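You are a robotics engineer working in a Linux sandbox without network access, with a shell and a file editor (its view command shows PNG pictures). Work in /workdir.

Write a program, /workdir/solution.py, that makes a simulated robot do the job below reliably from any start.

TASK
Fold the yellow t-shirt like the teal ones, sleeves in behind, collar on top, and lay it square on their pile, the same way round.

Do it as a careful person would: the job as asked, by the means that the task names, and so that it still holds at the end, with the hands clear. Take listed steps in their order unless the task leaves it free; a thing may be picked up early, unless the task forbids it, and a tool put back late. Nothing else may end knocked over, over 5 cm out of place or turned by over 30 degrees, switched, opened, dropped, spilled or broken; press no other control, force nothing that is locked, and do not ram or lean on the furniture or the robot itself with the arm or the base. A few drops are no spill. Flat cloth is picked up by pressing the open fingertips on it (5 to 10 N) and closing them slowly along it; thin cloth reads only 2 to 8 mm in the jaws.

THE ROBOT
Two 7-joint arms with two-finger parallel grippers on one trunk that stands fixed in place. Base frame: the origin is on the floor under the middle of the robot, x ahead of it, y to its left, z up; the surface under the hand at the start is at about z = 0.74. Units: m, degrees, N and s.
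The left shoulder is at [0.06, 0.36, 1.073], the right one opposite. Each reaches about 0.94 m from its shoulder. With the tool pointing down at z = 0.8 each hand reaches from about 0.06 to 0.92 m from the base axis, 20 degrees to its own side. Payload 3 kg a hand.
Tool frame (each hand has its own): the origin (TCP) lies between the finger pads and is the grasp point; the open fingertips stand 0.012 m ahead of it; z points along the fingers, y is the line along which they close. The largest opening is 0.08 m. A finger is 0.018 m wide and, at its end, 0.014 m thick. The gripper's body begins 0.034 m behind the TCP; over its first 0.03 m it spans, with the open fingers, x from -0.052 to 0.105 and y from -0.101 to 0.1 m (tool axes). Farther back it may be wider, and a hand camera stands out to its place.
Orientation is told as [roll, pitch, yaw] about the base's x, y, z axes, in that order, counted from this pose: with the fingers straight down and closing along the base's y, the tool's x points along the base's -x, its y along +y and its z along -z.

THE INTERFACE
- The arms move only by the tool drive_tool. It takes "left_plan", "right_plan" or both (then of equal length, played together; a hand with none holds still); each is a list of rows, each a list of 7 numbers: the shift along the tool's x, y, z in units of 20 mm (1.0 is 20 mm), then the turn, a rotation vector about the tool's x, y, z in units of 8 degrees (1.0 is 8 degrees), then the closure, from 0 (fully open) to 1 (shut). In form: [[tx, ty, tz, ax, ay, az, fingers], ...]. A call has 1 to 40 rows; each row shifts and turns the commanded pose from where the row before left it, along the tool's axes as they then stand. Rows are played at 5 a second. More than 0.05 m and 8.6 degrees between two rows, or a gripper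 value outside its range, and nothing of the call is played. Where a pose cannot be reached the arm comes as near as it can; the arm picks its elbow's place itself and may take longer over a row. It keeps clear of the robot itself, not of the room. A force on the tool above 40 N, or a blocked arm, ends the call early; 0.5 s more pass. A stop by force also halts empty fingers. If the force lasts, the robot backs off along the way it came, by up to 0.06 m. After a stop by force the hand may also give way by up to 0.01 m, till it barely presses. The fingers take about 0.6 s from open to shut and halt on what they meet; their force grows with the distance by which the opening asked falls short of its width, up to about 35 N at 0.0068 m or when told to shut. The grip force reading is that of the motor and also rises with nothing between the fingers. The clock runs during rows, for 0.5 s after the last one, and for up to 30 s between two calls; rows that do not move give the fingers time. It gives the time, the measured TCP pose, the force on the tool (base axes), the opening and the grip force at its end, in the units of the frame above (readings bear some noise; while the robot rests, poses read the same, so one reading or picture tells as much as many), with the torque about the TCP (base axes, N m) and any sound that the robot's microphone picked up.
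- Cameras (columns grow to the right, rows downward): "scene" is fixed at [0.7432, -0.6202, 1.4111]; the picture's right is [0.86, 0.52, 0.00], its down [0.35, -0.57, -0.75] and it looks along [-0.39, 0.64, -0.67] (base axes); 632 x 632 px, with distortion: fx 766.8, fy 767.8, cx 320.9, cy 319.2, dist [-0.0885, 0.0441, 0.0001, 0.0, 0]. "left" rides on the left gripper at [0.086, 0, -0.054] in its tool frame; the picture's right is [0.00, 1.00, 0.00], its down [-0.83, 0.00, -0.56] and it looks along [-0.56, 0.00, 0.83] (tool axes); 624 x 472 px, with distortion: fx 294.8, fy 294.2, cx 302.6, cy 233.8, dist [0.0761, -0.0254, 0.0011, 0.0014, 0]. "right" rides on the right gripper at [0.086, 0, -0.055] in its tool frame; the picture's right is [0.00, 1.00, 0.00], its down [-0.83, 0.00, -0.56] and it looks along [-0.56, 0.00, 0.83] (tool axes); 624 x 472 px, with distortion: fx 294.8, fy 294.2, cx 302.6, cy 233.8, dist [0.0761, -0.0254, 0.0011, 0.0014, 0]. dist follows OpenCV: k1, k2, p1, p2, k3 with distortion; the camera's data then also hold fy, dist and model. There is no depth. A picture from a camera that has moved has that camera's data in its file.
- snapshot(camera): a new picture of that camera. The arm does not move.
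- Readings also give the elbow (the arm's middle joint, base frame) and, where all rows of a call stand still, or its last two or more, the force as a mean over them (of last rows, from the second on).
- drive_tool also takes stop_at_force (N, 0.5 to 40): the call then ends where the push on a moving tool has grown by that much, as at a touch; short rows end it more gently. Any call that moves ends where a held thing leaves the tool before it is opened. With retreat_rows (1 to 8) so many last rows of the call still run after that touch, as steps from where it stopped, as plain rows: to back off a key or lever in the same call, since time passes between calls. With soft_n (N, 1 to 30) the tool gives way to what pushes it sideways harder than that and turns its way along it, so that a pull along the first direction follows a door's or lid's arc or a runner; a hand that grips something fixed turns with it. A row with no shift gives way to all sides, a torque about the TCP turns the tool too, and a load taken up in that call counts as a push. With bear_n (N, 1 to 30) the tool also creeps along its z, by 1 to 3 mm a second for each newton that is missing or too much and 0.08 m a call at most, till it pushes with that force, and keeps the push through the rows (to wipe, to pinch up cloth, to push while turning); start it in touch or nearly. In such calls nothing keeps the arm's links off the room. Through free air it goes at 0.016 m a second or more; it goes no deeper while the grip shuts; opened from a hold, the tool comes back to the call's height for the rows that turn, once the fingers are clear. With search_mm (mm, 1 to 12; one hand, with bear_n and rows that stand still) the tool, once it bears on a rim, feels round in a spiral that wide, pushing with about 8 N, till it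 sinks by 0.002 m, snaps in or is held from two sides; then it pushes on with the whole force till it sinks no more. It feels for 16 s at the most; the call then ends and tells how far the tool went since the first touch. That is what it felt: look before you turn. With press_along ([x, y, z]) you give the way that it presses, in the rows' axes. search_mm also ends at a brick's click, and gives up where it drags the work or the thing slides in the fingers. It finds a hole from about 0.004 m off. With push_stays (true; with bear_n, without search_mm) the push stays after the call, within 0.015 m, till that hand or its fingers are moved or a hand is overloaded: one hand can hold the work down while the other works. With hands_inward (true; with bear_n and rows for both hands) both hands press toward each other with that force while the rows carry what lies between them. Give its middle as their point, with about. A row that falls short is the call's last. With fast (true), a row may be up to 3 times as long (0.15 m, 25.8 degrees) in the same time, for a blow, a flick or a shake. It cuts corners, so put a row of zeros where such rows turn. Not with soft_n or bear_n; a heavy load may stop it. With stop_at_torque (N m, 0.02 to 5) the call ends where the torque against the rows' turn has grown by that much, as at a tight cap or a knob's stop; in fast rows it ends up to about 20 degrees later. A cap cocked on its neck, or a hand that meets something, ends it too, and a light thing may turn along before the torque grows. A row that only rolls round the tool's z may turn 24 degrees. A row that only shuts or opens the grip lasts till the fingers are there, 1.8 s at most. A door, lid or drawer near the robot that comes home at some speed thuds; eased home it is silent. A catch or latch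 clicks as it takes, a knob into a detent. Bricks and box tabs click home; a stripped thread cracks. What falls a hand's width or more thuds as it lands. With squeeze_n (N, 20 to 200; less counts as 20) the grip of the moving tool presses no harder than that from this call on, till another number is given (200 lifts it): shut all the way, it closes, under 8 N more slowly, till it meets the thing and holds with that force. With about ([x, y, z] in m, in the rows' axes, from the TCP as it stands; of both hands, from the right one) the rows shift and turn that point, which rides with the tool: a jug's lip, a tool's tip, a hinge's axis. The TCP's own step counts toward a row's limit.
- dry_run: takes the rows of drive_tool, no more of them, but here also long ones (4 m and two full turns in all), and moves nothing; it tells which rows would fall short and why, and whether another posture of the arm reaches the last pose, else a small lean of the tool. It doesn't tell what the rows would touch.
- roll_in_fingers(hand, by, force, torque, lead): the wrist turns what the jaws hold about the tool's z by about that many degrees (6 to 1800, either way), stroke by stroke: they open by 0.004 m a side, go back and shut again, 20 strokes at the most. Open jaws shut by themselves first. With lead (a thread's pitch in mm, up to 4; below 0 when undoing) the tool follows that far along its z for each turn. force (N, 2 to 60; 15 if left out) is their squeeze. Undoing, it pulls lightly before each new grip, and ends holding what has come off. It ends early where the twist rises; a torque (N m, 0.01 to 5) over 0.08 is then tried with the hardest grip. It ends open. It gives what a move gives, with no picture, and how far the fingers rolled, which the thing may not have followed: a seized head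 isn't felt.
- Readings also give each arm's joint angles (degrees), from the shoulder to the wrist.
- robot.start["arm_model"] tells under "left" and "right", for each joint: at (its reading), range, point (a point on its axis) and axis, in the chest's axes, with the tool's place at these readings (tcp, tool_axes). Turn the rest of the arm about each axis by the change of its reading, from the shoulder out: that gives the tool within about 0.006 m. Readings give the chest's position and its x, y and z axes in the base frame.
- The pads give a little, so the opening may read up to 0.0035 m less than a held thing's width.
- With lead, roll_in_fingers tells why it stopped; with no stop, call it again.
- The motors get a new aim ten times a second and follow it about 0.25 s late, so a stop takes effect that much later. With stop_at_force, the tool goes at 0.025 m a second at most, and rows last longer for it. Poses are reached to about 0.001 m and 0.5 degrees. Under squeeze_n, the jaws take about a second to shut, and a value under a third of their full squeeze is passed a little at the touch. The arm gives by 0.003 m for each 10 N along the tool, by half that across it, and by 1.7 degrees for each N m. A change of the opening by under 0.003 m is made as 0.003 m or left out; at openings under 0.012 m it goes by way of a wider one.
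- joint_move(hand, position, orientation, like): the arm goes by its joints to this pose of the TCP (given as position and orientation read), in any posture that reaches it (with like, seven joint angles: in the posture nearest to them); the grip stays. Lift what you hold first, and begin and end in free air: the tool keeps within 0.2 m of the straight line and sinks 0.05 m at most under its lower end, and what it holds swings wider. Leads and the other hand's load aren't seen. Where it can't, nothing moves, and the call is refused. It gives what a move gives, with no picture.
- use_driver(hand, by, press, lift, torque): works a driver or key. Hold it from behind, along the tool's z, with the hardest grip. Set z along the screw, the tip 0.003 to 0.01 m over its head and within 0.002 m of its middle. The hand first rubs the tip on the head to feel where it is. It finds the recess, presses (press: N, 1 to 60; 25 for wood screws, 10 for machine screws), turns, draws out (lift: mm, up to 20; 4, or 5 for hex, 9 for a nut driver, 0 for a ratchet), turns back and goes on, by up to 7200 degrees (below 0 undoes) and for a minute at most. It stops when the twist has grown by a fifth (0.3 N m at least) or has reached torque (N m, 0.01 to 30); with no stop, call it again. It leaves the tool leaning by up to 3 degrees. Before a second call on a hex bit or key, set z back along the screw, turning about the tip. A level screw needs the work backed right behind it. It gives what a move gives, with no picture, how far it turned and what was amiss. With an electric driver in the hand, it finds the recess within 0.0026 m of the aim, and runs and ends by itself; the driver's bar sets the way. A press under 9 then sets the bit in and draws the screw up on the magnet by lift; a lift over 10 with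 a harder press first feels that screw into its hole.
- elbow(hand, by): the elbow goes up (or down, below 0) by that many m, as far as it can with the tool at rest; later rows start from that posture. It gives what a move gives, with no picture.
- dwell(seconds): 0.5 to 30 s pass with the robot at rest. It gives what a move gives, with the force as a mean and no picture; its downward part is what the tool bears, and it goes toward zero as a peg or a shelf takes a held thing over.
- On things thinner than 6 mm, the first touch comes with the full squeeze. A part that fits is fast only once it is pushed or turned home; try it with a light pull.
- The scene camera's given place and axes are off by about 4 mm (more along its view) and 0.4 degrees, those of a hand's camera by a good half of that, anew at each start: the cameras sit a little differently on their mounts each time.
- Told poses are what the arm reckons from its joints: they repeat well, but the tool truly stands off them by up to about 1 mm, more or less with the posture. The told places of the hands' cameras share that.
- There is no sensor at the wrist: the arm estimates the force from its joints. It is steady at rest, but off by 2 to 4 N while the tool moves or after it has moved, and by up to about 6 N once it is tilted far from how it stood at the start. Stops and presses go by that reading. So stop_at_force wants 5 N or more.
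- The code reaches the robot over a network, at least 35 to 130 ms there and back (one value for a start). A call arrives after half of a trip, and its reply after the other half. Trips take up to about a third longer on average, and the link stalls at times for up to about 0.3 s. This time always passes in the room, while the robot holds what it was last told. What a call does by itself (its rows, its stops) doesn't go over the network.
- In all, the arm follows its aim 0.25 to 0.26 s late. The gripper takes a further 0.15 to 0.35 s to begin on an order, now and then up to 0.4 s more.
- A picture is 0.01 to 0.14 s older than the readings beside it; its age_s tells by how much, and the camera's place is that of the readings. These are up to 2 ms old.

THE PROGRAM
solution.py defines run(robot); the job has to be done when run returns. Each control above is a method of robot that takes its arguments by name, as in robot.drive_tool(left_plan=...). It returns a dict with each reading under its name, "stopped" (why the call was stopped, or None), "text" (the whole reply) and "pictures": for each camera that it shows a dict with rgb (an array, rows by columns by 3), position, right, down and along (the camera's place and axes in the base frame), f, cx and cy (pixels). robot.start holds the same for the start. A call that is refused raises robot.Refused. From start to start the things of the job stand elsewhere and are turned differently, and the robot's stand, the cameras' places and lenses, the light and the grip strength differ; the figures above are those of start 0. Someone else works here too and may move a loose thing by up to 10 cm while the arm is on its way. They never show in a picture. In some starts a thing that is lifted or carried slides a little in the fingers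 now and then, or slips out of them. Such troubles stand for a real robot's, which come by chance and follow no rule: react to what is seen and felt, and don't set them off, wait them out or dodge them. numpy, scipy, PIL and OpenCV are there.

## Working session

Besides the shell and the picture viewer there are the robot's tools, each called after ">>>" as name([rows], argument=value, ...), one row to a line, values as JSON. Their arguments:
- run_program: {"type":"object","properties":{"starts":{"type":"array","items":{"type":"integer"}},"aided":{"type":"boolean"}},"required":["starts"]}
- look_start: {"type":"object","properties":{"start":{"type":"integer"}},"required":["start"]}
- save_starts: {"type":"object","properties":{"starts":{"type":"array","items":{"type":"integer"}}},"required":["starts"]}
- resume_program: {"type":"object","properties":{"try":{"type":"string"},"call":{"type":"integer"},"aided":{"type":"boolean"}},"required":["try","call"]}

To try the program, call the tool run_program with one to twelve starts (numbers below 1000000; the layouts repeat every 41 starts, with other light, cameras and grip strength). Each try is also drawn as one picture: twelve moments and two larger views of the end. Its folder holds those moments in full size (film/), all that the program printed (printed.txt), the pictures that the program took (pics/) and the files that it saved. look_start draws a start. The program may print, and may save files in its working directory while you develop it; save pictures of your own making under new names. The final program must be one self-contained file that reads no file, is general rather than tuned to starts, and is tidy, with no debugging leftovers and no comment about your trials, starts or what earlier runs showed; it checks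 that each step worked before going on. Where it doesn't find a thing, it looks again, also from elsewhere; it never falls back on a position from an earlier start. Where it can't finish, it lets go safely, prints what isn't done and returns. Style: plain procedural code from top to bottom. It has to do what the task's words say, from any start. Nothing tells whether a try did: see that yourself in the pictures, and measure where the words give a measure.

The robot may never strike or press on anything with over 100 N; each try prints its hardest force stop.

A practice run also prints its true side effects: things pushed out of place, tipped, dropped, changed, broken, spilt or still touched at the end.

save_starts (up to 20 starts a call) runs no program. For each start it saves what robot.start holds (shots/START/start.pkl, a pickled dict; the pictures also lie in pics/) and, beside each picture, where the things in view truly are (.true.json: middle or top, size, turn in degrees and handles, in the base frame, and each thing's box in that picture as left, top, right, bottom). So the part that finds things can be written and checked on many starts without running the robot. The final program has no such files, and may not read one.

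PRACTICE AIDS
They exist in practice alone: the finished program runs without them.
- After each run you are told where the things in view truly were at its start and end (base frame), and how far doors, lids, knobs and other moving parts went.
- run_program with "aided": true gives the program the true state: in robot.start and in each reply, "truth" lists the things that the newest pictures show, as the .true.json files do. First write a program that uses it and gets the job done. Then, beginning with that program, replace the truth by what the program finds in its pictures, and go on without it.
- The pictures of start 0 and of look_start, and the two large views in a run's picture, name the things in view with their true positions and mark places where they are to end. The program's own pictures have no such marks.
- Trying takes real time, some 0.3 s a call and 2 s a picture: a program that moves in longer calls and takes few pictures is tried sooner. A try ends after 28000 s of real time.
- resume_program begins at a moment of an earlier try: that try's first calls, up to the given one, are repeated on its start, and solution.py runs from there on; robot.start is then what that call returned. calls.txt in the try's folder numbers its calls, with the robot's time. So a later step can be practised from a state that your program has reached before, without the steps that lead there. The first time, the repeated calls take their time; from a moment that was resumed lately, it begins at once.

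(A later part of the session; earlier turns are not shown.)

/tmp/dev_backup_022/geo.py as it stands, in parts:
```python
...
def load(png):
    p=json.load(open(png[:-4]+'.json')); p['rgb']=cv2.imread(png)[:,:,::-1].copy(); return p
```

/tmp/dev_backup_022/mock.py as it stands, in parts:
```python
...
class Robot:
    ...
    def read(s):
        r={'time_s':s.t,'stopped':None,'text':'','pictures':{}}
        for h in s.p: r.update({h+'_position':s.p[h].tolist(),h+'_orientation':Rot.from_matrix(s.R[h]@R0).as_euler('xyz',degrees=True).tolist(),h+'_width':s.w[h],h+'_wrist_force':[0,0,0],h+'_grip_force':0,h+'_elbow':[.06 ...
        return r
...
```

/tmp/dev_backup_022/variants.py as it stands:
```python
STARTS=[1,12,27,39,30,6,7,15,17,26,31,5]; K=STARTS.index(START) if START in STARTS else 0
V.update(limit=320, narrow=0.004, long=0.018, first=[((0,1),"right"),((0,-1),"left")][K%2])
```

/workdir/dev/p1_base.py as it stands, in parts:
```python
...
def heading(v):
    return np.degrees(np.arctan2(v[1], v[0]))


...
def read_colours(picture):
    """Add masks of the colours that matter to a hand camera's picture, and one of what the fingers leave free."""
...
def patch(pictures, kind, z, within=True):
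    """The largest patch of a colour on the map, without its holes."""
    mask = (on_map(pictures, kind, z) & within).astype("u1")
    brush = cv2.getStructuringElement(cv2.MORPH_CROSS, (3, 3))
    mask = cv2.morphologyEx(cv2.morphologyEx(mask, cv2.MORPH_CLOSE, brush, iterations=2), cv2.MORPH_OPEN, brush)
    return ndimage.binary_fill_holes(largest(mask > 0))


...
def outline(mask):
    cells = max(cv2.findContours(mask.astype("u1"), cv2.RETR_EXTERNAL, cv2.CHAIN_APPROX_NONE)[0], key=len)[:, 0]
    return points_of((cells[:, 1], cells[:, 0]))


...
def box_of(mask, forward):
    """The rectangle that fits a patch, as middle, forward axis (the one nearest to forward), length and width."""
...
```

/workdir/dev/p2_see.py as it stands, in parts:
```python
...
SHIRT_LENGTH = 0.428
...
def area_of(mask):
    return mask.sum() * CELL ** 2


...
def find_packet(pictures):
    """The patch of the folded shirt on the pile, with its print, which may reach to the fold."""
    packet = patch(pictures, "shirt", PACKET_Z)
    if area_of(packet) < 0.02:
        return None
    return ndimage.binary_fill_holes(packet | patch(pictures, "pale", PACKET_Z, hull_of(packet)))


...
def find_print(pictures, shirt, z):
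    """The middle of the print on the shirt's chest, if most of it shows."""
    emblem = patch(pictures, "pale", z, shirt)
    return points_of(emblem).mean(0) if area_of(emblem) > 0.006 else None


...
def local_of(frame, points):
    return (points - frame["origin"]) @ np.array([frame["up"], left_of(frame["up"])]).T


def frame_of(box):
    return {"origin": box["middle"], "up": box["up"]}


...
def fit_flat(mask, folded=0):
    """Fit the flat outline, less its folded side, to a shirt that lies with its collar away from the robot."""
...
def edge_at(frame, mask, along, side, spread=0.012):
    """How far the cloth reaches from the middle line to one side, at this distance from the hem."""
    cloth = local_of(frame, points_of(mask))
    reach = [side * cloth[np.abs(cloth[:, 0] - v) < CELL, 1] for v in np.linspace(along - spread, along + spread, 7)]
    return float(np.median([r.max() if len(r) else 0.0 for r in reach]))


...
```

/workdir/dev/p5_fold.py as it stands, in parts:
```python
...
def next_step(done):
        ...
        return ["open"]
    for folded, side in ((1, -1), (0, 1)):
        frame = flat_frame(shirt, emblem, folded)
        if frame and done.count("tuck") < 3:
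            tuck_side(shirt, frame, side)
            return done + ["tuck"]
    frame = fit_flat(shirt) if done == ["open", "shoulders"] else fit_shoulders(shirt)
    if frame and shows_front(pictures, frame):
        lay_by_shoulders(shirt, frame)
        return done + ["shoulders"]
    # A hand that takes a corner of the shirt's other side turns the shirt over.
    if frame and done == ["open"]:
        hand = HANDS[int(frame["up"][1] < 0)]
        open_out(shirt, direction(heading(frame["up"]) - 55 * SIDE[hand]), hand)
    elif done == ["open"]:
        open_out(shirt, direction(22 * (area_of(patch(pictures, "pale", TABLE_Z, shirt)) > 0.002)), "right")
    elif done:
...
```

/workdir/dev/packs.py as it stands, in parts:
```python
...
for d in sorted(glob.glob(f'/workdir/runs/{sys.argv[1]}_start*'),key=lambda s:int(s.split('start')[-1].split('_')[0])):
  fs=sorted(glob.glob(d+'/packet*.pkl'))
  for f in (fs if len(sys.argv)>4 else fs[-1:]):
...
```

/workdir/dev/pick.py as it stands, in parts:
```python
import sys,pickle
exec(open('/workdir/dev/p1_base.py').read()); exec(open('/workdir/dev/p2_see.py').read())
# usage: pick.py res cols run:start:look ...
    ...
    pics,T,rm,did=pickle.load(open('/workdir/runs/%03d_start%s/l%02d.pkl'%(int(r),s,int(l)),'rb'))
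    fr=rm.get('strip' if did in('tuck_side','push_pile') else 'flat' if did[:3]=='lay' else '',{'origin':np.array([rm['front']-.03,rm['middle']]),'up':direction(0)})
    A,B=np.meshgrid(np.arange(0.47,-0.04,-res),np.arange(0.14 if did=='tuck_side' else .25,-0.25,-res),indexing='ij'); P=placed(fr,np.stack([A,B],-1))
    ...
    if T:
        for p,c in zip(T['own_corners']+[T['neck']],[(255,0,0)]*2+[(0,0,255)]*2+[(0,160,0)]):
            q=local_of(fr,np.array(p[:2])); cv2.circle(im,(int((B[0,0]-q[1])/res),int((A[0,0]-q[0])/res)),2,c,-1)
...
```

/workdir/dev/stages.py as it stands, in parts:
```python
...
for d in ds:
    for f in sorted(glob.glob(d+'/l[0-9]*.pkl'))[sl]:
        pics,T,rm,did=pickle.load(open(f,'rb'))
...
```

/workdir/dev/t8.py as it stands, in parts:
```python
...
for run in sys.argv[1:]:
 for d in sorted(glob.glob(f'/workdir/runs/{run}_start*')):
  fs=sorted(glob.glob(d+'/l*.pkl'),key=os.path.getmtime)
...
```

View /workdir/dev/o.png

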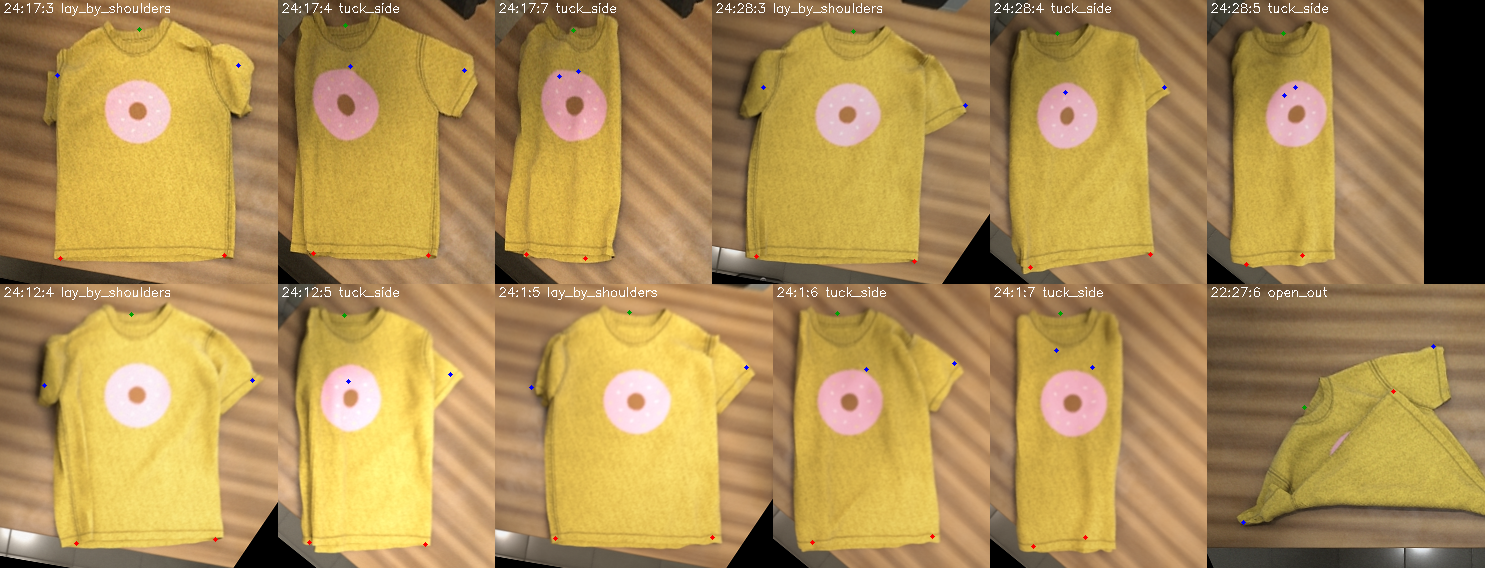

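```bash
cd /workdir && cat > dev/t9.py <<'EOF'
import pickle,glob,sys,re,os
exec(open('/workdir/dev/p1_base.py').read()); exec(open('/workdir/dev/p2_see.py').read())
for run in sys.argv[1:]:
 for d in sorted(glob.glob(f'/workdir/runs/{run}_start*')):
  for f in sorted(glob.glob(d+'/l[0-9]*.pkl')):
    pics,T,rm,did=pickle.load(open(f,'rb'))
    if did!='tuck_side': continue
    pics=[read_colours(q) for q in pics]; sh=patch(pics,'shirt',.746)
    if area_of(sh)>.088: continue
    b=box_of(sh,rm['strip']['up']); fr={"origin": b["middle"] + b["up"] * (b["length"] / 2 - SHIRT_LENGTH), "up": b["up"]}; e=find_print(pics,sh,.748)
    print(d.split('start')[-1],f[-6:-4],'w',[round(1000*(edge_at(fr,sh,a,1)+edge_at(fr,sh,a,-1))) for a in (.04,.12,.2,.3,.37)],'print',None if e is None else (1000*local_of(fr,e)).round(),'neck',T and (1000*local_of(fr,np.array(T['neck'][:2]))).round(),'top',T and T['top_z'])
  for f in sorted(glob.glob(d+'/packet*.pkl')):
    pics,T,rm,pile=pickle.load(open(f,'rb')); pics=[read_colours(q) for q in pics]; sh=find_packet(pics); fr=frame_of(pile); T=[t for t in T or [] if t['name'][0]=='y']
    print('    packet L',[round(1000*edge_at(fr,sh,a,1)) for a in (-.08,0,.04,.08)],'R',[round(1000*edge_at(fr,sh,a,-1)) for a in (-.08,0,.04,.08)],'ends',(1000*np.percentile(local_of(fr,outline(sh))[:,0],[0,100])).round(),'neck',T and (1000*local_of(fr,np.array(T[0]['neck'][:2]))).round())
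EOF
python3 dev/t9.py 024; for s in 17 12 28 1 39 26; do echo $s $(grep -A4 "== tuck" runs/024_start$s/log.txt | grep bear_n | grep -o "w[0-9.]*" | tr '\n' ' '); done
```

```text
1 07 w [168, 172, 177, 180, 178] print [265.  -8.] neck [422.  10.] top 0.774
    packet L [91, 100, 104, 106] R [99, 111, 111, 104] ends [-120.  120.] neck [120.   4.]
    packet L [91, 98, 100, 108] R [99, 110, 110, 100] ends [-117.  121.] neck [120.   7.]
10 08 w [169, 178, 173, 168, 162] print [264. -10.] neck [423.   4.] top 0.768
12 09 w [161, 160, 166, 168, 167] print [261.  -2.] neck [421.  -2.] top 0.765
    packet L [90, 101, 106, 106] R [90, 98, 101, 100] ends [-114.  123.] neck [119.  -5.]
15 08 w [160, 171, 180, 184, 182] print [272.  -8.] neck [417.   5.] top 0.768
17 07 w [195, 200, 189, 184, 177] print [268. -10.] neck [411.   5.] top 0.774
    packet L [95, 102, 111, 98] R [96, 105, 111, 111] ends [-116.  120.] neck [115.  -8.]
    packet L [91, 98, 104, 96] R [99, 108, 113, 109] ends [-118.  119.] neck [118. -10.]
26 05 w [164, 168, 172, 171, 178] print [262.  -6.] neck [407.   3.] top 0.766
    packet L [88, 93, 99, 100] R [85, 88, 92, 88] ends [-109.  114.] neck [102.  -1.]
    packet L [87, 93, 96, 94] R [86, 90, 92, 89] ends [-109.  113.] neck [103.  -1.]
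27 10 w [178, 186, 183, 179, 172] print [264.   4.] neck [420.   2.] top 0.764
28 05 w [182, 182, 181, 179, 179] print [265. -22.] neck [409.  -3.] top 0.772
28 09 w [172, 174, 171, 171, 171] print [263. -13.] neck [418.  -7.] top 0.765
39 07 w [171, 173, 174, 175, 176] print [263.  -5.] neck [422.   0.] top 0.765
    packet L [87, 96, 105, 108] R [86, 94, 98, 103] ends [-105.  117.] neck [119.   1.]
    packet L [91, 90, 92, 97] R [82, 99, 107, 60] ends [-109.  120.] neck [122. -14.]
7 09 w [161, 165, 169, 169, 171] print [261.  -9.] neck [421.   5.] top 0.763
17 w4.0 w3.6 w3.6 w4.0
12 w4.2 w5.0 w3.9 w3.6 w3.9 w4.8
28 w4.8 w4.3 w3.5 w5.8 w5.4 w3.3 w3.9 w4.1
1 w3.5 w4.2 w3.5 w4.4
39 w4.0 w4.0 w3.7 w4.3
26 w3.7 w4.0 w3.7 w4.7
```

```bash
cd /workdir && cat > /tmp/t.py <<'EOF'
import pickle,glob,sys,re,os
exec(open('/workdir/dev/p1_base.py').read()); exec(open('/workdir/dev/p2_see.py').read())
for d in sorted(glob.glob(f'/workdir/runs/024_start*')):
  for f in sorted(glob.glob(d+'/l[0-9]*.pkl')):
    pics,T,rm,did=pickle.load(open(f,'rb'))
    if did not in('tuck_side','lay_by_shoulders'): continue
    pics=[read_colours(q) for q in pics]; sh=patch(pics,'shirt',.746)
    if area_of(sh)<.088: continue
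    t=did[0]=='t'; fr=fit_flat(sh,int(t)); g=rm['strip' if t else 'flat']
    print(d.split('start')[-1],f[-6:-4],did[0],'L',[round(1000*edge_at(fr,sh,a,1)) for a in (.04,.2,.36)],'R',[round(1000*edge_at(fr,sh,a,-1)) for a in (.04,.2)],'hem',(1000*local_of(fr,np.array(T['own_corners'])[:2,:2])[:,1]).round(),'off',(1000*local_of(g,fr['origin'])).round(),round(heading(fr['up'])))
EOF
python3 /tmp/t.py
```

```text
1 05 l L [146, 154, 152] R [160, 145] hem [ 132. -151.] off [2. 9.] 9
1 06 t L [95, 88, 74] R [161, 151] hem [  64. -152.] off [0. 5.] 43
10 06 l L [155, 157, 148] R [155, 154] hem [ 145. -155.] off [-1.  1.] 11
10 07 t L [80, 86, 78] R [154, 158] hem [  44. -155.] off [2. 6.] 43
12 04 l L [148, 146, 162] R [146, 138] hem [ 111. -139.] off [-1.  2.] 11
12 05 t L [67, 76, 79] R [157, 153] hem [  50. -158.] off [ 2. 33.] 38
12 07 l L [159, 158, 152] R [159, 162] hem [ 158. -152.] off [ 3. -9.] 13
12 08 t L [75, 81, 84] R [154, 158] hem [  26. -147.] off [ 6. 18.] 40
15 06 l L [156, 156, 163] R [162, 150] hem [ 140. -162.] off [-8. 13.] 9
15 07 t L [89, 87, 81] R [155, 153] hem [  62. -157.] off [4. 5.] 44
17 03 l L [163, 153, 140] R [157, 154] hem [ 153. -143.] off [ -4. -12.] 12
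17 04 t L [104, 93, 93] R [155, 157] hem [  67. -140.] off [9. 9.] 41
26 03 l L [155, 153, 163] R [156, 148] hem [ 154. -154.] off [-6. 16.] 6
26 04 t L [82, 89, 84] R [152, 154] hem [  54. -148.] off [10.  6.] 41
27 05 l L [151, 155, 166] R [157, 128] hem [ 150. -158.] off [ 3. 14.] 8
27 06 l L [151, 160, 182] R [-18, 157] hem [ 142. -161.] off [ -9. -37.] 15
27 08 l L [162, 157, 186] R [159, 161] hem [ 166. -152.] off [ 7. -9.] 11
27 09 t L [78, 86, 85] R [153, 157] hem [  14. -146.] off [-2. 14.] 40
28 03 l L [150, 156, 159] R [162, 149] hem [ 125. -158.] off [ 2. 44.] 3
28 04 t L [92, 93, 86] R [157, 153] hem [  66. -152.] off [-0.  3.] 42
28 07 l L [155, 155, 152] R [151, 155] hem [ 146. -141.] off [  6. -21.] 14
28 08 t L [85, 87, 89] R [155, 156] hem [  37. -153.] off [-1.  6.] 42
39 05 l L [160, 159, 151] R [158, 159] hem [ 162. -160.] off [ 3. -8.] 12
39 06 t L [88, 90, 84] R [154, 157] hem [  33. -154.] off [ 0. 10.] 41
7 04 l L [134, 146, 168] R [150, 139] hem [  80. -141.] off [-6. 23.] 5
7 05 l L [139, 153, 170] R [146, 139] hem [  81. -137.] off [5. 1.] 11
7 07 l L [158, 159, 161] R [161, 157] hem [ 149. -158.] off [-1. -2.] 11
7 08 t L [93, 90, 83] R [154, 157] hem [  36. -154.] off [-1.  4.] 43
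```

```bash
cd /workdir/dev; ls; wc -l p*.py; cat build.sh; cat ed.py; cat variants.py; cat p9_dev.py; cat sum.sh
```

```text
__pycache__
build.sh
ed.py
geo.py
hemeval.py
hemset.py
kin.py
kintest.py
layouts.py
lib.py
lines.py
mock.py
mont.py
o.png
o2.png
old_folds.py
p1_base.py
p2_see.py
p3_hands.py
p4_job.py
p5_fold.py
p9_dev.py
packs.py
pick.py
sheet.py
sheet0.png
sheet1.png
sheet2.png
sheet3.png
sheet4.png
stages.py
sum.sh
t.py
t2.py
t3.py
t4.py
t5.py
t6.py
t7.py
t8.py
t9.py
variants.py
variants_018.py
  343 p1_base.py
  159 p2_see.py
  137 p3_hands.py
  117 p4_job.py
  297 p5_fold.py
   60 p9_dev.py
   13 packs.py
   17 pick.py
 1143 total
cd /workdir; cat dev/p1_base.py dev/p2_see.py dev/p3_hands.py dev/p4_job.py dev/p5_fold.py > solution.py
[ "$1" = final ] || cat dev/p9_dev.py dev/variants.py >> solution.py
python3 -c "import ast;ast.parse(open('solution.py').read())"
import re
def sub(f,a,b):
    f='/workdir/dev/'+f; s=open(f).read(); assert s.count(a)==1,(f,a,s.count(a)); open(f,'w').write(s.replace(a,b))
def fn(f,name,new):
    f='/workdir/dev/'+f; s=open(f).read(); m=re.search(r'^def %s\(.*?(?=^\n\n\S|\Z)'%name,s,re.S|re.M); assert m,name
    open(f,'w').write(s[:m.start()]+(new.strip('\n')+'\n'+s[m.end():] if new else s[m.end()+2:]))
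STARTS=[1,12,27,39,30,28,7,15,17,26,19,10]; K=STARTS.index(START) if START in STARTS else 0
V.update(limit=380, narrow=0.004, long=0.02, first=((0,1),"right"), slant=40)


# ================= development only
import os, pickle, time
np.set_printoptions(precision=3, suppress=True, linewidth=250, legacy="1.25")
START = int(os.getcwd().split("start")[-1].split("_")[0]) if "start" in os.getcwd() else 0
V = dict(limit=260, accept=True)
def log(*a):
    if "reading" not in state: return
    with open("log.txt", "a") as f:
        print("%.1f" % state["reading"]["time_s"], *[round(float(x), 4) if isinstance(x, (float, np.floating)) else x for x in a], file=f)
_drive, _look, _snapshot = drive, look, snapshot
def drive(plans, **options):
    if state["reading"]["time_s"] > V["limit"] or os.path.exists("stop"):
        raise KeyboardInterrupt
    try:
        _drive(plans, **options)
    finally:
        r = state["reading"]
        log("   ", len(next(iter(plans.values()))), *options, *["%s %s %s w%.1f F%s" % (h[0], np.round(r[h + "_position"], 3), np.round(stance_of(h)[3:]), 1000 * r[h + "_width"], np.round(r[h + "_wrist_force"])) for h in plans], r["stopped"] or "", *[l[:200] for l in r["text"].split("\n") if "out of reach" in l])
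def snapshot(hand):
    r = state["robot"].snapshot(camera=hand)
    state["truth"] = r.get("truth")
    return read_colours(r["pictures"][hand])
_regain = regain_posture
def regain_posture(hand, goal):
    e, t = state["reading"][hand + "_elbow"], state["reading"]["time_s"]
    try:
        _regain(hand, goal)
    except RuntimeError as trouble:
        log("REGAIN refused", hand, trouble); raise
    log("REGAIN", hand, e, state["reading"][hand + "_elbow"], state["reading"]["time_s"] - t, well_placed(hand, goal), state["reading"][hand + "_joint angles"], state["reading"]["stopped"])
def slim(pictures):
    return [{k: v for k, v in p.items() if k == "rgb" or np.ndim(v) < 2} for p in pictures]
def keep(name, pictures, what):
    n = state[name] = state.get(name, -1) + 1
    pickle.dump((slim(pictures), state["truth"], dict(room), what), open("%s%02d.pkl" % (name, n), "wb"))
def look():
    pictures, shirt = _look()
    n = state["looks"] = state.get("looks", -1) + 1
    tee = [t for t in state["truth"] or [] if t["name"][0] == "y"]
    pickle.dump((slim(pictures), tee[0] if tee else None, dict(room), state.get("did", "")), open("l%02d.pkl" % n, "wb"))
    log("LOOK", n, tee and (tee[0]["top_z"], tee[0]["lies_open"]))
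    return pictures, shirt
def peek():
    state["robot"].snapshot(camera="scene")
def _named(f):
    def g(*a, **k):
        log("==", f.__name__); state["did"] = f.__name__
        return f(*a, **k)
    return g
for _n in "open_out lay_by_shoulders clear_pile tuck_side fold_onto_pile push_pile set_down".split():
    globals()[_n] = _named(globals()[_n])
_run = run
def run(robot):
    try:
        _run(robot)
    except KeyboardInterrupt:
        print("LIMIT")
    log("END", V)
for d in $(ls -d /workdir/runs/$1_start* | sort -V); do echo "--- ${d##*start}: $(grep -E "==|trouble|PUSH| packet " $d/log.txt | sed -E 's/^([0-9]+)\.[0-9] /\1 /; s/== //; s/lay_by_//; s/_side//; s/_out//; s/_pile//; s/ \{.*//' | cut -c1-80 | tr '\n' ';')"; done
```

```bash
cd /workdir/dev; cat p1_base.py p2_see.py
```

```text
"""Open out a crumpled t-shirt, fold it like those on the pile and lay it on top of them."""
import cv2
import numpy as np
from scipy import ndimage
from scipy.optimize import least_squares
from scipy.spatial.transform import Rotation

HANDS = ("left", "right")
SIDE = {"left": 1, "right": -1}
SHOULDER = {hand: np.array([0.06, 0.36 * SIDE[hand], 1.073]) for hand in HANDS}
TABLE_Z = 0.74
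PILE_Z = 0.782
TOUCH = 0.015        # height of the TCP over a surface when the fingertips press cloth on it
PRESS = 7.5          # N, for pinching cloth up
TWO_LAYERS = 0.0027  # the least that the jaws read on so many layers of cloth
FOUR_LAYERS = 0.0045
LOADED_LEAN = 12     # degrees, for pushing the pile with the shirt on it
ELBOW_UP = [27, -22, 0, 125, 0, 83, 27]
# The corners of the gripper's body and of its camera, in the tool frame.
BODY = np.array([(x, y, -0.036) for x in (-0.025, 0.025) for y in (-0.102, 0.102)] +
                [(0.106, y, z) for y in (-0.02, 0.02) for z in (-0.036, -0.08)] +
                [(-0.052, y, -0.06) for y in (-0.102, 0.102)])

# The map of the table: rows run toward the robot, columns toward its right.
CELL = 0.002
MAP_X, MAP_Y = np.meshgrid(np.arange(1.16, 0.12, -CELL), np.arange(0.75, -1.0, -CELL), indexing="ij")

state = {}           # the robot, its last readings and the closures last ordered
room = {}            # the table's edges, the pile and the place to work in


# ---------------------------------------------------------------- geometry

def unit(v):
    v = np.asarray(v, float)
    return v / max(np.linalg.norm(v), 1e-9)


def heading(v):
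    return np.degrees(np.arctan2(v[1], v[0]))


def direction(degrees):
    return np.array([np.cos(np.radians(degrees)), np.sin(np.radians(degrees))])


def left_of(v):
    return np.array([-v[1], v[0]])


def wrapped(degrees):
    return (degrees + 180) % 360 - 180


def axes(roll, pitch, yaw):
    return Rotation.from_euler("xyz", [roll, pitch, yaw], degrees=True).as_matrix() @ np.diag([-1.0, 1, -1])


# A stance is (x, y, z, yaw, lean_x, lean_y): the tool points down, is turned by yaw and is then
# tipped so that its fingers point toward the lean, by as many degrees as the lean is long.

def stance(xy, z, yaw, lean=(0, 0)):
    return np.array([*xy, z, yaw, *lean], float)


def stance_axes(s):
    return Rotation.from_rotvec([s[5], -s[4], 0], degrees=True).as_matrix() @ axes(0, 0, s[3])


def easy_yaw(hand, xy):
    """The yaw at which the wrist stands in the middle of its range."""
    return heading(xy - SHOULDER[hand][:2]) - 45 * SIDE[hand]


def yaw_for(hand, xy, closing, turn=0.0):
    """The yaw at which the fingers close along this line and the wrist has most room for a later turn."""
    middle = easy_yaw(hand, xy) - np.clip(turn / 2, -60, 60)
    return middle + (heading(closing) - middle) % 180 - 90


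def stance_of(hand):
    place = np.array(state["reading"][hand + "_position"])
    tool = axes(*state["reading"][hand + "_orientation"])
    lean = unit(tool[:2, 2]) * np.degrees(np.arccos(np.clip(-tool[2, 2], -1, 1)))
    upright = Rotation.from_rotvec([-lean[1], lean[0], 0], degrees=True).as_matrix() @ tool
    middle = easy_yaw(hand, place[:2])
    return stance(place[:2], place[2], middle + wrapped(heading(-upright[:, 0]) - middle), lean)


def strain(hand, s):
    """By how much the wrist is too far from the shoulder or too near it, the wall or the shelf on the wall."""
    tool = stance_axes(s)
    along = tool[:, 2]
    back = SHOULDER[hand] - (s[:3] - 0.207 * along)
    span = np.linalg.norm(back - 0.088 * unit(back - (back @ along) * along))
    top = s[:3] - 0.25 * along
    shelf = min(top[2] - 1.35, top[0] - room["far"] + 0.39)
    wall = s[0] + (BODY @ tool[0]).max() - room["far"] + 0.02
    return max(0.0, span - 0.703, 0.232 - span, shelf, wall)


def reaches(hand, s):
    return strain(hand, s) <= 0.008


def within_reach(hand, s):
    """The stance, leant from or toward the shoulder no more than the arm needs, with the body clear of the table."""
    if strain(hand, s) > 0:
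        out = s[:2] - SHOULDER[hand][:2]
        leans = range(0, 76, 3) if np.linalg.norm(out) > 0.4 else range(0, -40, -3)
        s = min((s + np.r_[0, 0, 0, 0, unit(out) * lean] for lean in leans), key=lambda t: strain(hand, t))
    return raised(s, max(0.0, TABLE_Z + 0.012 - s[2] - (BODY @ stance_axes(s)[2]).min()))


# ---------------------------------------------------------------- moving

def call(control, plans, **options):
    robot = state["robot"]
    try:
        return getattr(robot, control)(**{hand + "_plan": rows for hand, rows in plans.items()}, **options)
    except robot.Refused as refusal:
        raise RuntimeError(str(refusal))


def tried(step, *arguments):
    """Do a step that may fail; tells whether it went through."""
    try:
        step(*arguments)
    except RuntimeError as trouble:
        log("trouble", trouble)
        return False
    return True


def drive(plans, **options):
    reply = state["reading"] = call("drive_tool", plans, **options)
    for hand, rows in plans.items():
        state["closure"][hand] = rows[-1][6]
    if reply["stopped"] and "as was asked" not in reply["stopped"]:
        raise RuntimeError(reply["stopped"])


def plan_rows(ways, step, turn):
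    """Rows that take the hands through their lists of stances together."""
    count = len(next(iter(ways.values())))
    aimed = {hand: stance_of(hand) for hand in ways}
    poses = {hand: [(s[:3], stance_axes(s))] for hand, s in aimed.items()}
    for k in range(count):
        changes = [ways[hand][k] - aimed[hand] for hand in ways]
        parts = int(np.ceil(max(max(np.linalg.norm(c[:3]) / step, np.linalg.norm(c[3:]) / turn, 1) for c in changes)))
        for hand in ways:
            for s in np.linspace(aimed[hand], ways[hand][k], parts + 1)[1:]:
                s = within_reach(hand, s)
                poses[hand].append((s[:3], stance_axes(s)))
            aimed[hand] = ways[hand][k]
    plans = {hand: [] for hand in ways}
    for k in range(1, len(next(iter(poses.values())))):
        turns = {hand: Rotation.from_matrix(poses[hand][k - 1][1].T @ poses[hand][k][1]).as_rotvec(degrees=True)
                 for hand in ways}
        parts = int(max(np.linalg.norm(t) for t in turns.values()) / (1.06 * turn)) + 1
        for hand in ways:
            place, tool = poses[hand][k - 1]
            for _ in range(parts):
                shift = tool.T @ (poses[hand][k][0] - place) / parts
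                plans[hand].append(np.r_[shift / 0.02, turns[hand] / parts / 8, state["closure"][hand]].tolist())
                tool = tool @ Rotation.from_rotvec(turns[hand] / parts, degrees=True).as_matrix()
    return plans


def move(ways, step=0.048, **options):
    """Take each hand through its stances, provided that the robot finds all of the way in reach."""
    plans, hindered = plan_rows(ways, step, 20 if options.get("fast") else 8), False
    for first in range(0, len(next(iter(plans.values()))), 40):
        part = {hand: rows[first:first + 40] for hand, rows in plans.items()}
        verdict = call("dry_run", part)["text"]
        if "fall short" in verdict and "other arm" not in verdict:
            raise RuntimeError(verdict)
        drive(part, **options)
        hindered |= "out of reach" in state["reading"]["text"]
    for hand, way in ways.items():
        if hindered and np.linalg.norm((stance_of(hand) - within_reach(hand, way[-1]))[:3]) > 0.008:
            raise RuntimeError("the %s hand fell short" % hand)


def hurry(ways):
    move(ways, step=0.095, fast=True)


def well_placed(hand, goal):
    """Whether the hand has got there with its elbow up; the elbow sinks aside when it dodges the other arm."""
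    aside = left_of(unit(goal[:2] - SHOULDER[hand][:2])) @ (state["reading"][hand + "_elbow"] - SHOULDER[hand])[:2]
    return abs(aside) < 0.05 and np.linalg.norm((stance_of(hand) - goal)[:3]) < 0.02


def regain_posture(hand, goal):
    """Go to a stance by the joints, into the posture with the elbow up."""
    angles = Rotation.from_matrix(stance_axes(goal) @ axes(0, 0, 0)).as_euler("xyz", degrees=True)
    state["reading"] = call("joint_move", {}, hand=hand, position=goal[:3].tolist(), orientation=angles.tolist(),
                            like=ELBOW_UP)


def round_each_other(starts, goals):
    """Ways for both hands on which the line between them turns evenly, so that they keep their distance."""
    gaps = [ends["left"][:2] - ends["right"][:2] for ends in (starts, goals)]
    angles = [wrapped(heading(gap) - 90) + 90 for gap in gaps]
    ways = {hand: [] for hand in HANDS}
    for t in np.linspace(0, 1, int(abs(angles[1] - angles[0]) / 35) + 2)[1:]:
        half = direction(np.interp(t, [0, 1], angles)) * np.interp(t, [0, 1], np.linalg.norm(gaps, axis=1)) / 2
        between = {hand: (1 - t) * starts[hand] + t * goals[hand] for hand in HANDS}
        middle = (between["left"][:2] + between["right"][:2]) / 2
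        for hand in HANDS:
            ways[hand].append(np.r_[middle + SIDE[hand] * half, between[hand][2:]])
    return ways


def raised(s, by):
    return s + np.array([0, 0, by, 0, 0, 0])


def shifted(s, by, rise=0.0, lean=(0, 0)):
    return s + np.r_[by, rise, 0, lean]


def closure_for(opening):
    return float(1 - opening / 0.08)


# ---------------------------------------------------------------- seeing

def pixels_of(picture, x, y, z):
    """Where points of the base frame lie in a picture; far outside it for those that it cannot show."""
    offset = np.stack(np.broadcast_arrays(x, y, z), -1) - picture["position"]
    depth = np.maximum(offset @ picture["along"], 1e-3)
    a, b = offset @ picture["right"] / depth, offset @ picture["down"] / depth
    k1, k2, p1, p2, k3 = picture.get("dist", np.zeros(5))
    r = np.minimum(a * a + b * b, 2.2)
    scale = 1 + r * (k1 + r * (k2 + r * k3))
    column = (a * scale + 2 * p1 * a * b + p2 * (r + 2 * a * a)) * picture["f"] + picture["cx"]
    row = (b * scale + p1 * (r + 2 * b * b) + 2 * p2 * a * b) * picture.get("fy", picture["f"]) + picture["cy"]
    return np.where(r < 2.2, column, -99).astype("f"), np.where(r < 2.2, row, -99).astype("f")


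def read_colours(picture):
    """Add masks of the colours that matter to a hand camera's picture, and one of what the fingers leave free."""
    logs = np.log(cv2.GaussianBlur(picture["rgb"].astype("f"), (0, 0), 0.7) + 4)
    green, blue = logs[..., 1] - logs[..., 0], logs[..., 2] - logs[..., 1]
    woody = (green < -0.19) & (blue < -0.25) & (1.1 * green - blue < 0.25)
    lit = logs[..., 0] > np.percentile(logs[..., 0], 85) - 0.65
    if woody.mean() > 0.08:      # the wood's own colour tells the camera's colour cast
        green, blue = green - np.median(green[woody]) - 0.27, blue - np.median(blue[woody]) - 0.37
    yellow = (1.1 * green - blue > 0.31) & (blue < -0.38)
    glaring = (picture["rgb"][..., 0] > 246) & (picture["rgb"][..., 2] > 195) & (logs[..., 1] - logs[..., 2] < 0.09)
    pink = (green - blue < -0.17) & (blue > -0.2) | glaring
    teal = green > 0.3
    rows, columns = np.indices(green.shape)
    aside = np.abs(columns - picture["cx"])
    fingers = (rows > 296) & (aside > 88) & (aside < 185 + 1.2 * (rows - 296)) & (rows < 340 + 0.8 * aside)
    return dict(picture, light=logs[..., 1:].mean(-1), shirt=yellow | pink, pale=(blue > -0.22) & (green < 0.1), teal=teal,
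                wood=(green < -0.16) & (blue < -0.2) & lit & ~yellow, free=~fingers)


def snapshot(hand):
    return read_colours(state["robot"].snapshot(camera=hand)["pictures"][hand])


def largest(mask):
    labels, count = ndimage.label(mask)
    return labels == 1 + np.argmax(np.bincount(labels.ravel())[1:]) if count else mask


def on_map(pictures, kind, z):
    """The cells at height z that have this colour in all pictures that show them."""
    votes, views = np.zeros(MAP_X.shape), np.zeros(MAP_X.shape)
    for picture in pictures:
        where = pixels_of(picture, MAP_X, MAP_Y, z)
        shown = cv2.remap(picture["free"].astype("u1"), *where, cv2.INTER_NEAREST)
        votes += cv2.remap(picture[kind].astype("f"), *where, cv2.INTER_LINEAR) * shown
        views += shown
    return votes > np.maximum(views - 0.8, 0.5)


def patch(pictures, kind, z, within=True):
    """The largest patch of a colour on the map, without its holes."""
    mask = (on_map(pictures, kind, z) & within).astype("u1")
    brush = cv2.getStructuringElement(cv2.MORPH_CROSS, (3, 3))
    mask = cv2.morphologyEx(cv2.morphologyEx(mask, cv2.MORPH_CLOSE, brush, iterations=2), cv2.MORPH_OPEN, brush)
    return ndimage.binary_fill_holes(largest(mask > 0))


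def hull_of(mask):
    corners = cv2.convexHull(cv2.findNonZero(mask.astype("u1")))
    return cv2.fillConvexPoly(np.zeros(mask.shape, "u1"), corners, 1) > 0


def points_of(mask):
    return np.c_[MAP_X[mask], MAP_Y[mask]]


def sample(grid, points):
    points = np.asarray(points)
    cells = [(MAP_X[0, 0] - points[..., 0]) / CELL, (MAP_Y[0, 0] - points[..., 1]) / CELL]
    return ndimage.map_coordinates(grid, cells, order=1, mode="nearest", output=float)


def outside_distance(mask):
    """For each cell how far it lies outside the patch; below zero inside it."""
    outer, inner = (cv2.distanceTransform(m.astype("u1"), cv2.DIST_L2, 5) for m in (~mask, mask))
    return cv2.GaussianBlur((outer - inner + mask - 0.5) * CELL, (0, 0), 1)


def outline(mask):
    cells = max(cv2.findContours(mask.astype("u1"), cv2.RETR_EXTERNAL, cv2.CHAIN_APPROX_NONE)[0], key=len)[:, 0]
    return points_of((cells[:, 1], cells[:, 0]))


def tips_of(mask):
    """The corners of a patch: their place, the way they point and their index on its outline."""
    rim = outline(mask)
    i, j = np.mgrid[-18:19, -18:19]
    disc = (i * i + j * j <= 18 * 18) / (np.pi * 18 * 18)
    share, along, across = (sample(cv2.filter2D(mask.astype("f"), -1, w), rim) for w in (disc, disc * i, disc * j))
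    share = ndimage.gaussian_filter1d(share, 1.5, mode="wrap")
    corners = np.flatnonzero((share == ndimage.minimum_filter1d(share, 25, mode="wrap")) & (share < 0.41))
    return [{"at": rim[k], "out": unit([along[k], across[k]]), "angle": 360 * share[k], "index": k} for k in corners]


def box_of(mask, forward):
    """The rectangle that fits a patch, as middle, forward axis (the one nearest to forward), length and width."""
    rim = outline(mask)
    angle = cv2.minAreaRect(rim.astype("f"))[2]
    angle = heading(forward) + (angle - heading(forward) + 45) % 90 - 45

    def gaps(box):
        a, b = rim @ direction(box[0]), rim @ left_of(direction(box[0]))
        return np.max([box[1] - a, a - box[2], box[3] - b, b - box[4]], axis=0)

    a, b = rim @ direction(angle), rim @ left_of(direction(angle))
    box = least_squares(gaps, [angle, a.min(), a.max(), b.min(), b.max()], loss="cauchy", f_scale=0.002,
                        x_scale=[300, 1, 1, 1, 1]).x
    up = direction(box[0])
    box[2] = np.percentile(rim @ up, 98)
    return {"middle": up * (box[1] + box[2]) / 2 + left_of(up) * (box[3] + box[4]) / 2, "up": up,
            "length": box[2] - box[1], "width": box[4] - box[3]}


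# Half of the flat t-shirt's outline, as (distance from the hem, distance from the middle line).
SIDE_SEAM = np.array([(0.05, 0.155), (0.22, 0.157)])
SHOULDER_LINE = np.array([(0.393, 0.130), (0.420, 0.062), (0.429, 0.048), (0.415, 0.025), (0.412, 0.0)])
SLEEVE_LINE = np.array([(0.393, 0.132), (0.327, 0.243), (0.243, 0.192)])
SHIRT_LENGTH = 0.428
PRINT_AT = np.array([0.262, 0.0])
PACKET_Z = PILE_Z + 0.016      # the height of the folded shirt's rim on the pile


def find_table(pictures):
    wood = patch(pictures, "wood", TABLE_Z)
    if area_of(wood) < 0.25:
        return None
    xs, ys = np.ma.array(MAP_X, mask=~wood), np.ma.array(MAP_Y, mask=~wood)
    return {"near": np.percentile(xs.min(0).compressed(), 30), "far": np.percentile(xs.max(0).compressed(), 75),
            "left": np.percentile(ys.max(1).compressed(), 90)}


def area_of(mask):
    return mask.sum() * CELL ** 2


def find_pile(pictures):
    """The bare pile's rectangle; its forward axis points from the print to the collar."""
    teal = patch(pictures, "teal", PILE_Z - 0.01)
    if area_of(teal) < 0.012:
        return None
    mask = hull_of(teal)
    emblem = largest(ndimage.binary_opening(mask & ~on_map(pictures, "teal", PILE_Z - 0.01), iterations=5))
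    if area_of(emblem) < 0.002:
        return None
    return box_of(mask, points_of(mask).mean(0) - points_of(emblem).mean(0))


def find_packet(pictures):
    """The patch of the folded shirt on the pile, with its print, which may reach to the fold."""
    packet = patch(pictures, "shirt", PACKET_Z)
    if area_of(packet) < 0.02:
        return None
    return ndimage.binary_fill_holes(packet | patch(pictures, "pale", PACKET_Z, hull_of(packet)))


def find_loaded_pile(pictures):
    """The pile's rectangle, told by the folded shirt that covers it and by how the pile lies under that."""
    packet = find_packet(pictures)
    if packet is None:
        return None
    box, (offset, turn) = box_of(packet, room["pile"]["up"]), room["under"]
    return dict(room["pile"], middle=placed(frame_of(box), offset), up=direction(heading(box["up"]) + turn))


def find_print(pictures, shirt, z):
    """The middle of the print on the shirt's chest, if most of it shows."""
    emblem = patch(pictures, "pale", z, shirt)
    return points_of(emblem).mean(0) if area_of(emblem) > 0.006 else None


def shows_front(pictures, frame):
    """Whether the deep, stitched neckline of the shirt's front shows, as a dark arc under the collar."""
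    bottom, middle, across = np.meshgrid(np.arange(0.342, 0.381, 0.001), np.arange(-0.02, 0.021, 0.002),
                                         np.arange(-0.034, 0.035, 0.001), indexing="ij")
    spots = placed(frame, np.stack([bottom + 14 * across ** 2, middle + across], -1))
    scores = []
    for picture in pictures:
        column, row = pixels_of(picture, spots[..., 0], spots[..., 1], TABLE_Z + 0.006)
        light = ndimage.gaussian_filter(ndimage.map_coordinates(picture["light"], [row, column], order=1), (0.7, 0, 4))
        scores.append(np.median(np.minimum(light[10:], light[:-10]) - light[5:-5], axis=2).max())
    return np.mean(scores) > 0.028


def far_end(mask, held):
    """The tip of a patch that lies farthest from where it is held."""
    rim, cloth = outline(mask), points_of(mask)
    away = np.linalg.norm(rim - held, axis=1)
    at = rim[(away > away.max() - 0.007) & (np.linalg.norm(rim - rim[away.argmax()], axis=1) < 0.04)].mean(0)
    at = rim[np.linalg.norm(rim - at, axis=1).argmin()]
    return {"at": at, "out": unit(at - cloth[np.linalg.norm(cloth - at, axis=1) < 0.036].mean(0))}


def both_halves(line, count):
    steps = np.r_[0, np.cumsum(np.linalg.norm(np.diff(line, axis=0), axis=1))]
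    half = np.column_stack([np.interp(np.linspace(0, steps[-1], count), steps, line[:, k]) for k in (0, 1)])
    return np.r_[half, half * [1, -1]]


def placed(frame, local):
    """Points given along and across a shirt, in the base frame."""
    return frame["origin"] + np.asarray(local) @ np.array([frame["up"], left_of(frame["up"])])


def local_of(frame, points):
    return (points - frame["origin"]) @ np.array([frame["up"], left_of(frame["up"])]).T


def frame_of(box):
    return {"origin": box["middle"], "up": box["up"]}


def corners_of(box):
    """Far left, far right, near right and near left."""
    return placed(frame_of(box), np.array([(1, 1), (1, -1), (-1, -1), (-1, 1)]) * [box["length"], box["width"]] / 2)


def beyond(box, points):
    """How far points lie outside a rectangle; below zero inside it."""
    return (np.abs(local_of(frame_of(box), points)) - [box["length"] / 2, box["width"] / 2]).max(-1)


def fit_flat(mask, folded=0):
    """Fit the flat outline, less its folded side, to a shirt that lies with its collar away from the robot."""
    field = outside_distance(mask)
    model = np.r_[both_halves(SIDE_SEAM, 12), both_halves(SHOULDER_LINE, 20)]
    model = model[folded * model[:, 1] < 0.08]
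    cloth = points_of(mask)

    def gaps(p):
        return sample(field, placed({"origin": p[:2], "up": direction(p[2])}, model))

    fits = []
    for angle in (-5, 10, 25, 40):
        up = direction(angle)
        origin = cloth.mean(0) + up * ((cloth @ up).max() - cloth.mean(0) @ up - SHIRT_LENGTH)
        fits.append(least_squares(gaps, [*origin, angle], loss="soft_l1", f_scale=0.005, x_scale=[1, 1, 300]))
    best = min(fits, key=lambda fit: fit.cost)
    return {"origin": best.x[:2], "up": direction(best.x[2]), "gaps": np.abs(best.fun)}


def fit_shoulders(mask):
    """The frame of a shirt that lies aslant, if both shoulders and the farther sleeve lie flat."""
    field, shoulders = outside_distance(mask), both_halves(SHOULDER_LINE, 20)
    sleeves = dict(zip((1, -1), np.split(both_halves(SLEEVE_LINE, 24), 2)))

    def frame_at(p, side):
        return {"origin": placed({"origin": p[:2], "up": direction(p[2])}, -SLEEVE_LINE[1] * (1, side)), "up": direction(p[2])}

    def gaps(p, side):
        return sample(field, placed(frame_at(p, side), np.r_[shoulders, sleeves[side]]))

    fits = [(least_squares(gaps, [*tip["at"], -35 * side], x_scale=[1, 1, 300], args=[side]), side)
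            for tip in tips_of(mask) for side in (1, -1)]
    fits = [(fit.cost, frame_at(fit.x, side)) for fit, side in fits
            if np.abs(fit.fun).mean() < 0.0055 and 15 < -side * fit.x[2] < 60]
    return min(fits, key=lambda fit: fit[0])[1] if fits else None


def edge_at(frame, mask, along, side, spread=0.012):
    """How far the cloth reaches from the middle line to one side, at this distance from the hem."""
    cloth = local_of(frame, points_of(mask))
    reach = [side * cloth[np.abs(cloth[:, 0] - v) < CELL, 1] for v in np.linspace(along - spread, along + spread, 7)]
    return float(np.median([r.max() if len(r) else 0.0 for r in reach]))


def hem_at(frame, mask, across, spread=0.012):
    """Where the cloth begins at the hem end, at this distance from the middle line."""
    cloth = local_of(frame, points_of(mask))
    ends = [cloth[np.abs(cloth[:, 1] - u) < CELL, 0] for u in np.linspace(across - spread, across + spread, 7)]
    return float(np.median([e.min() if len(e) else SHIRT_LENGTH for e in ends]))
```

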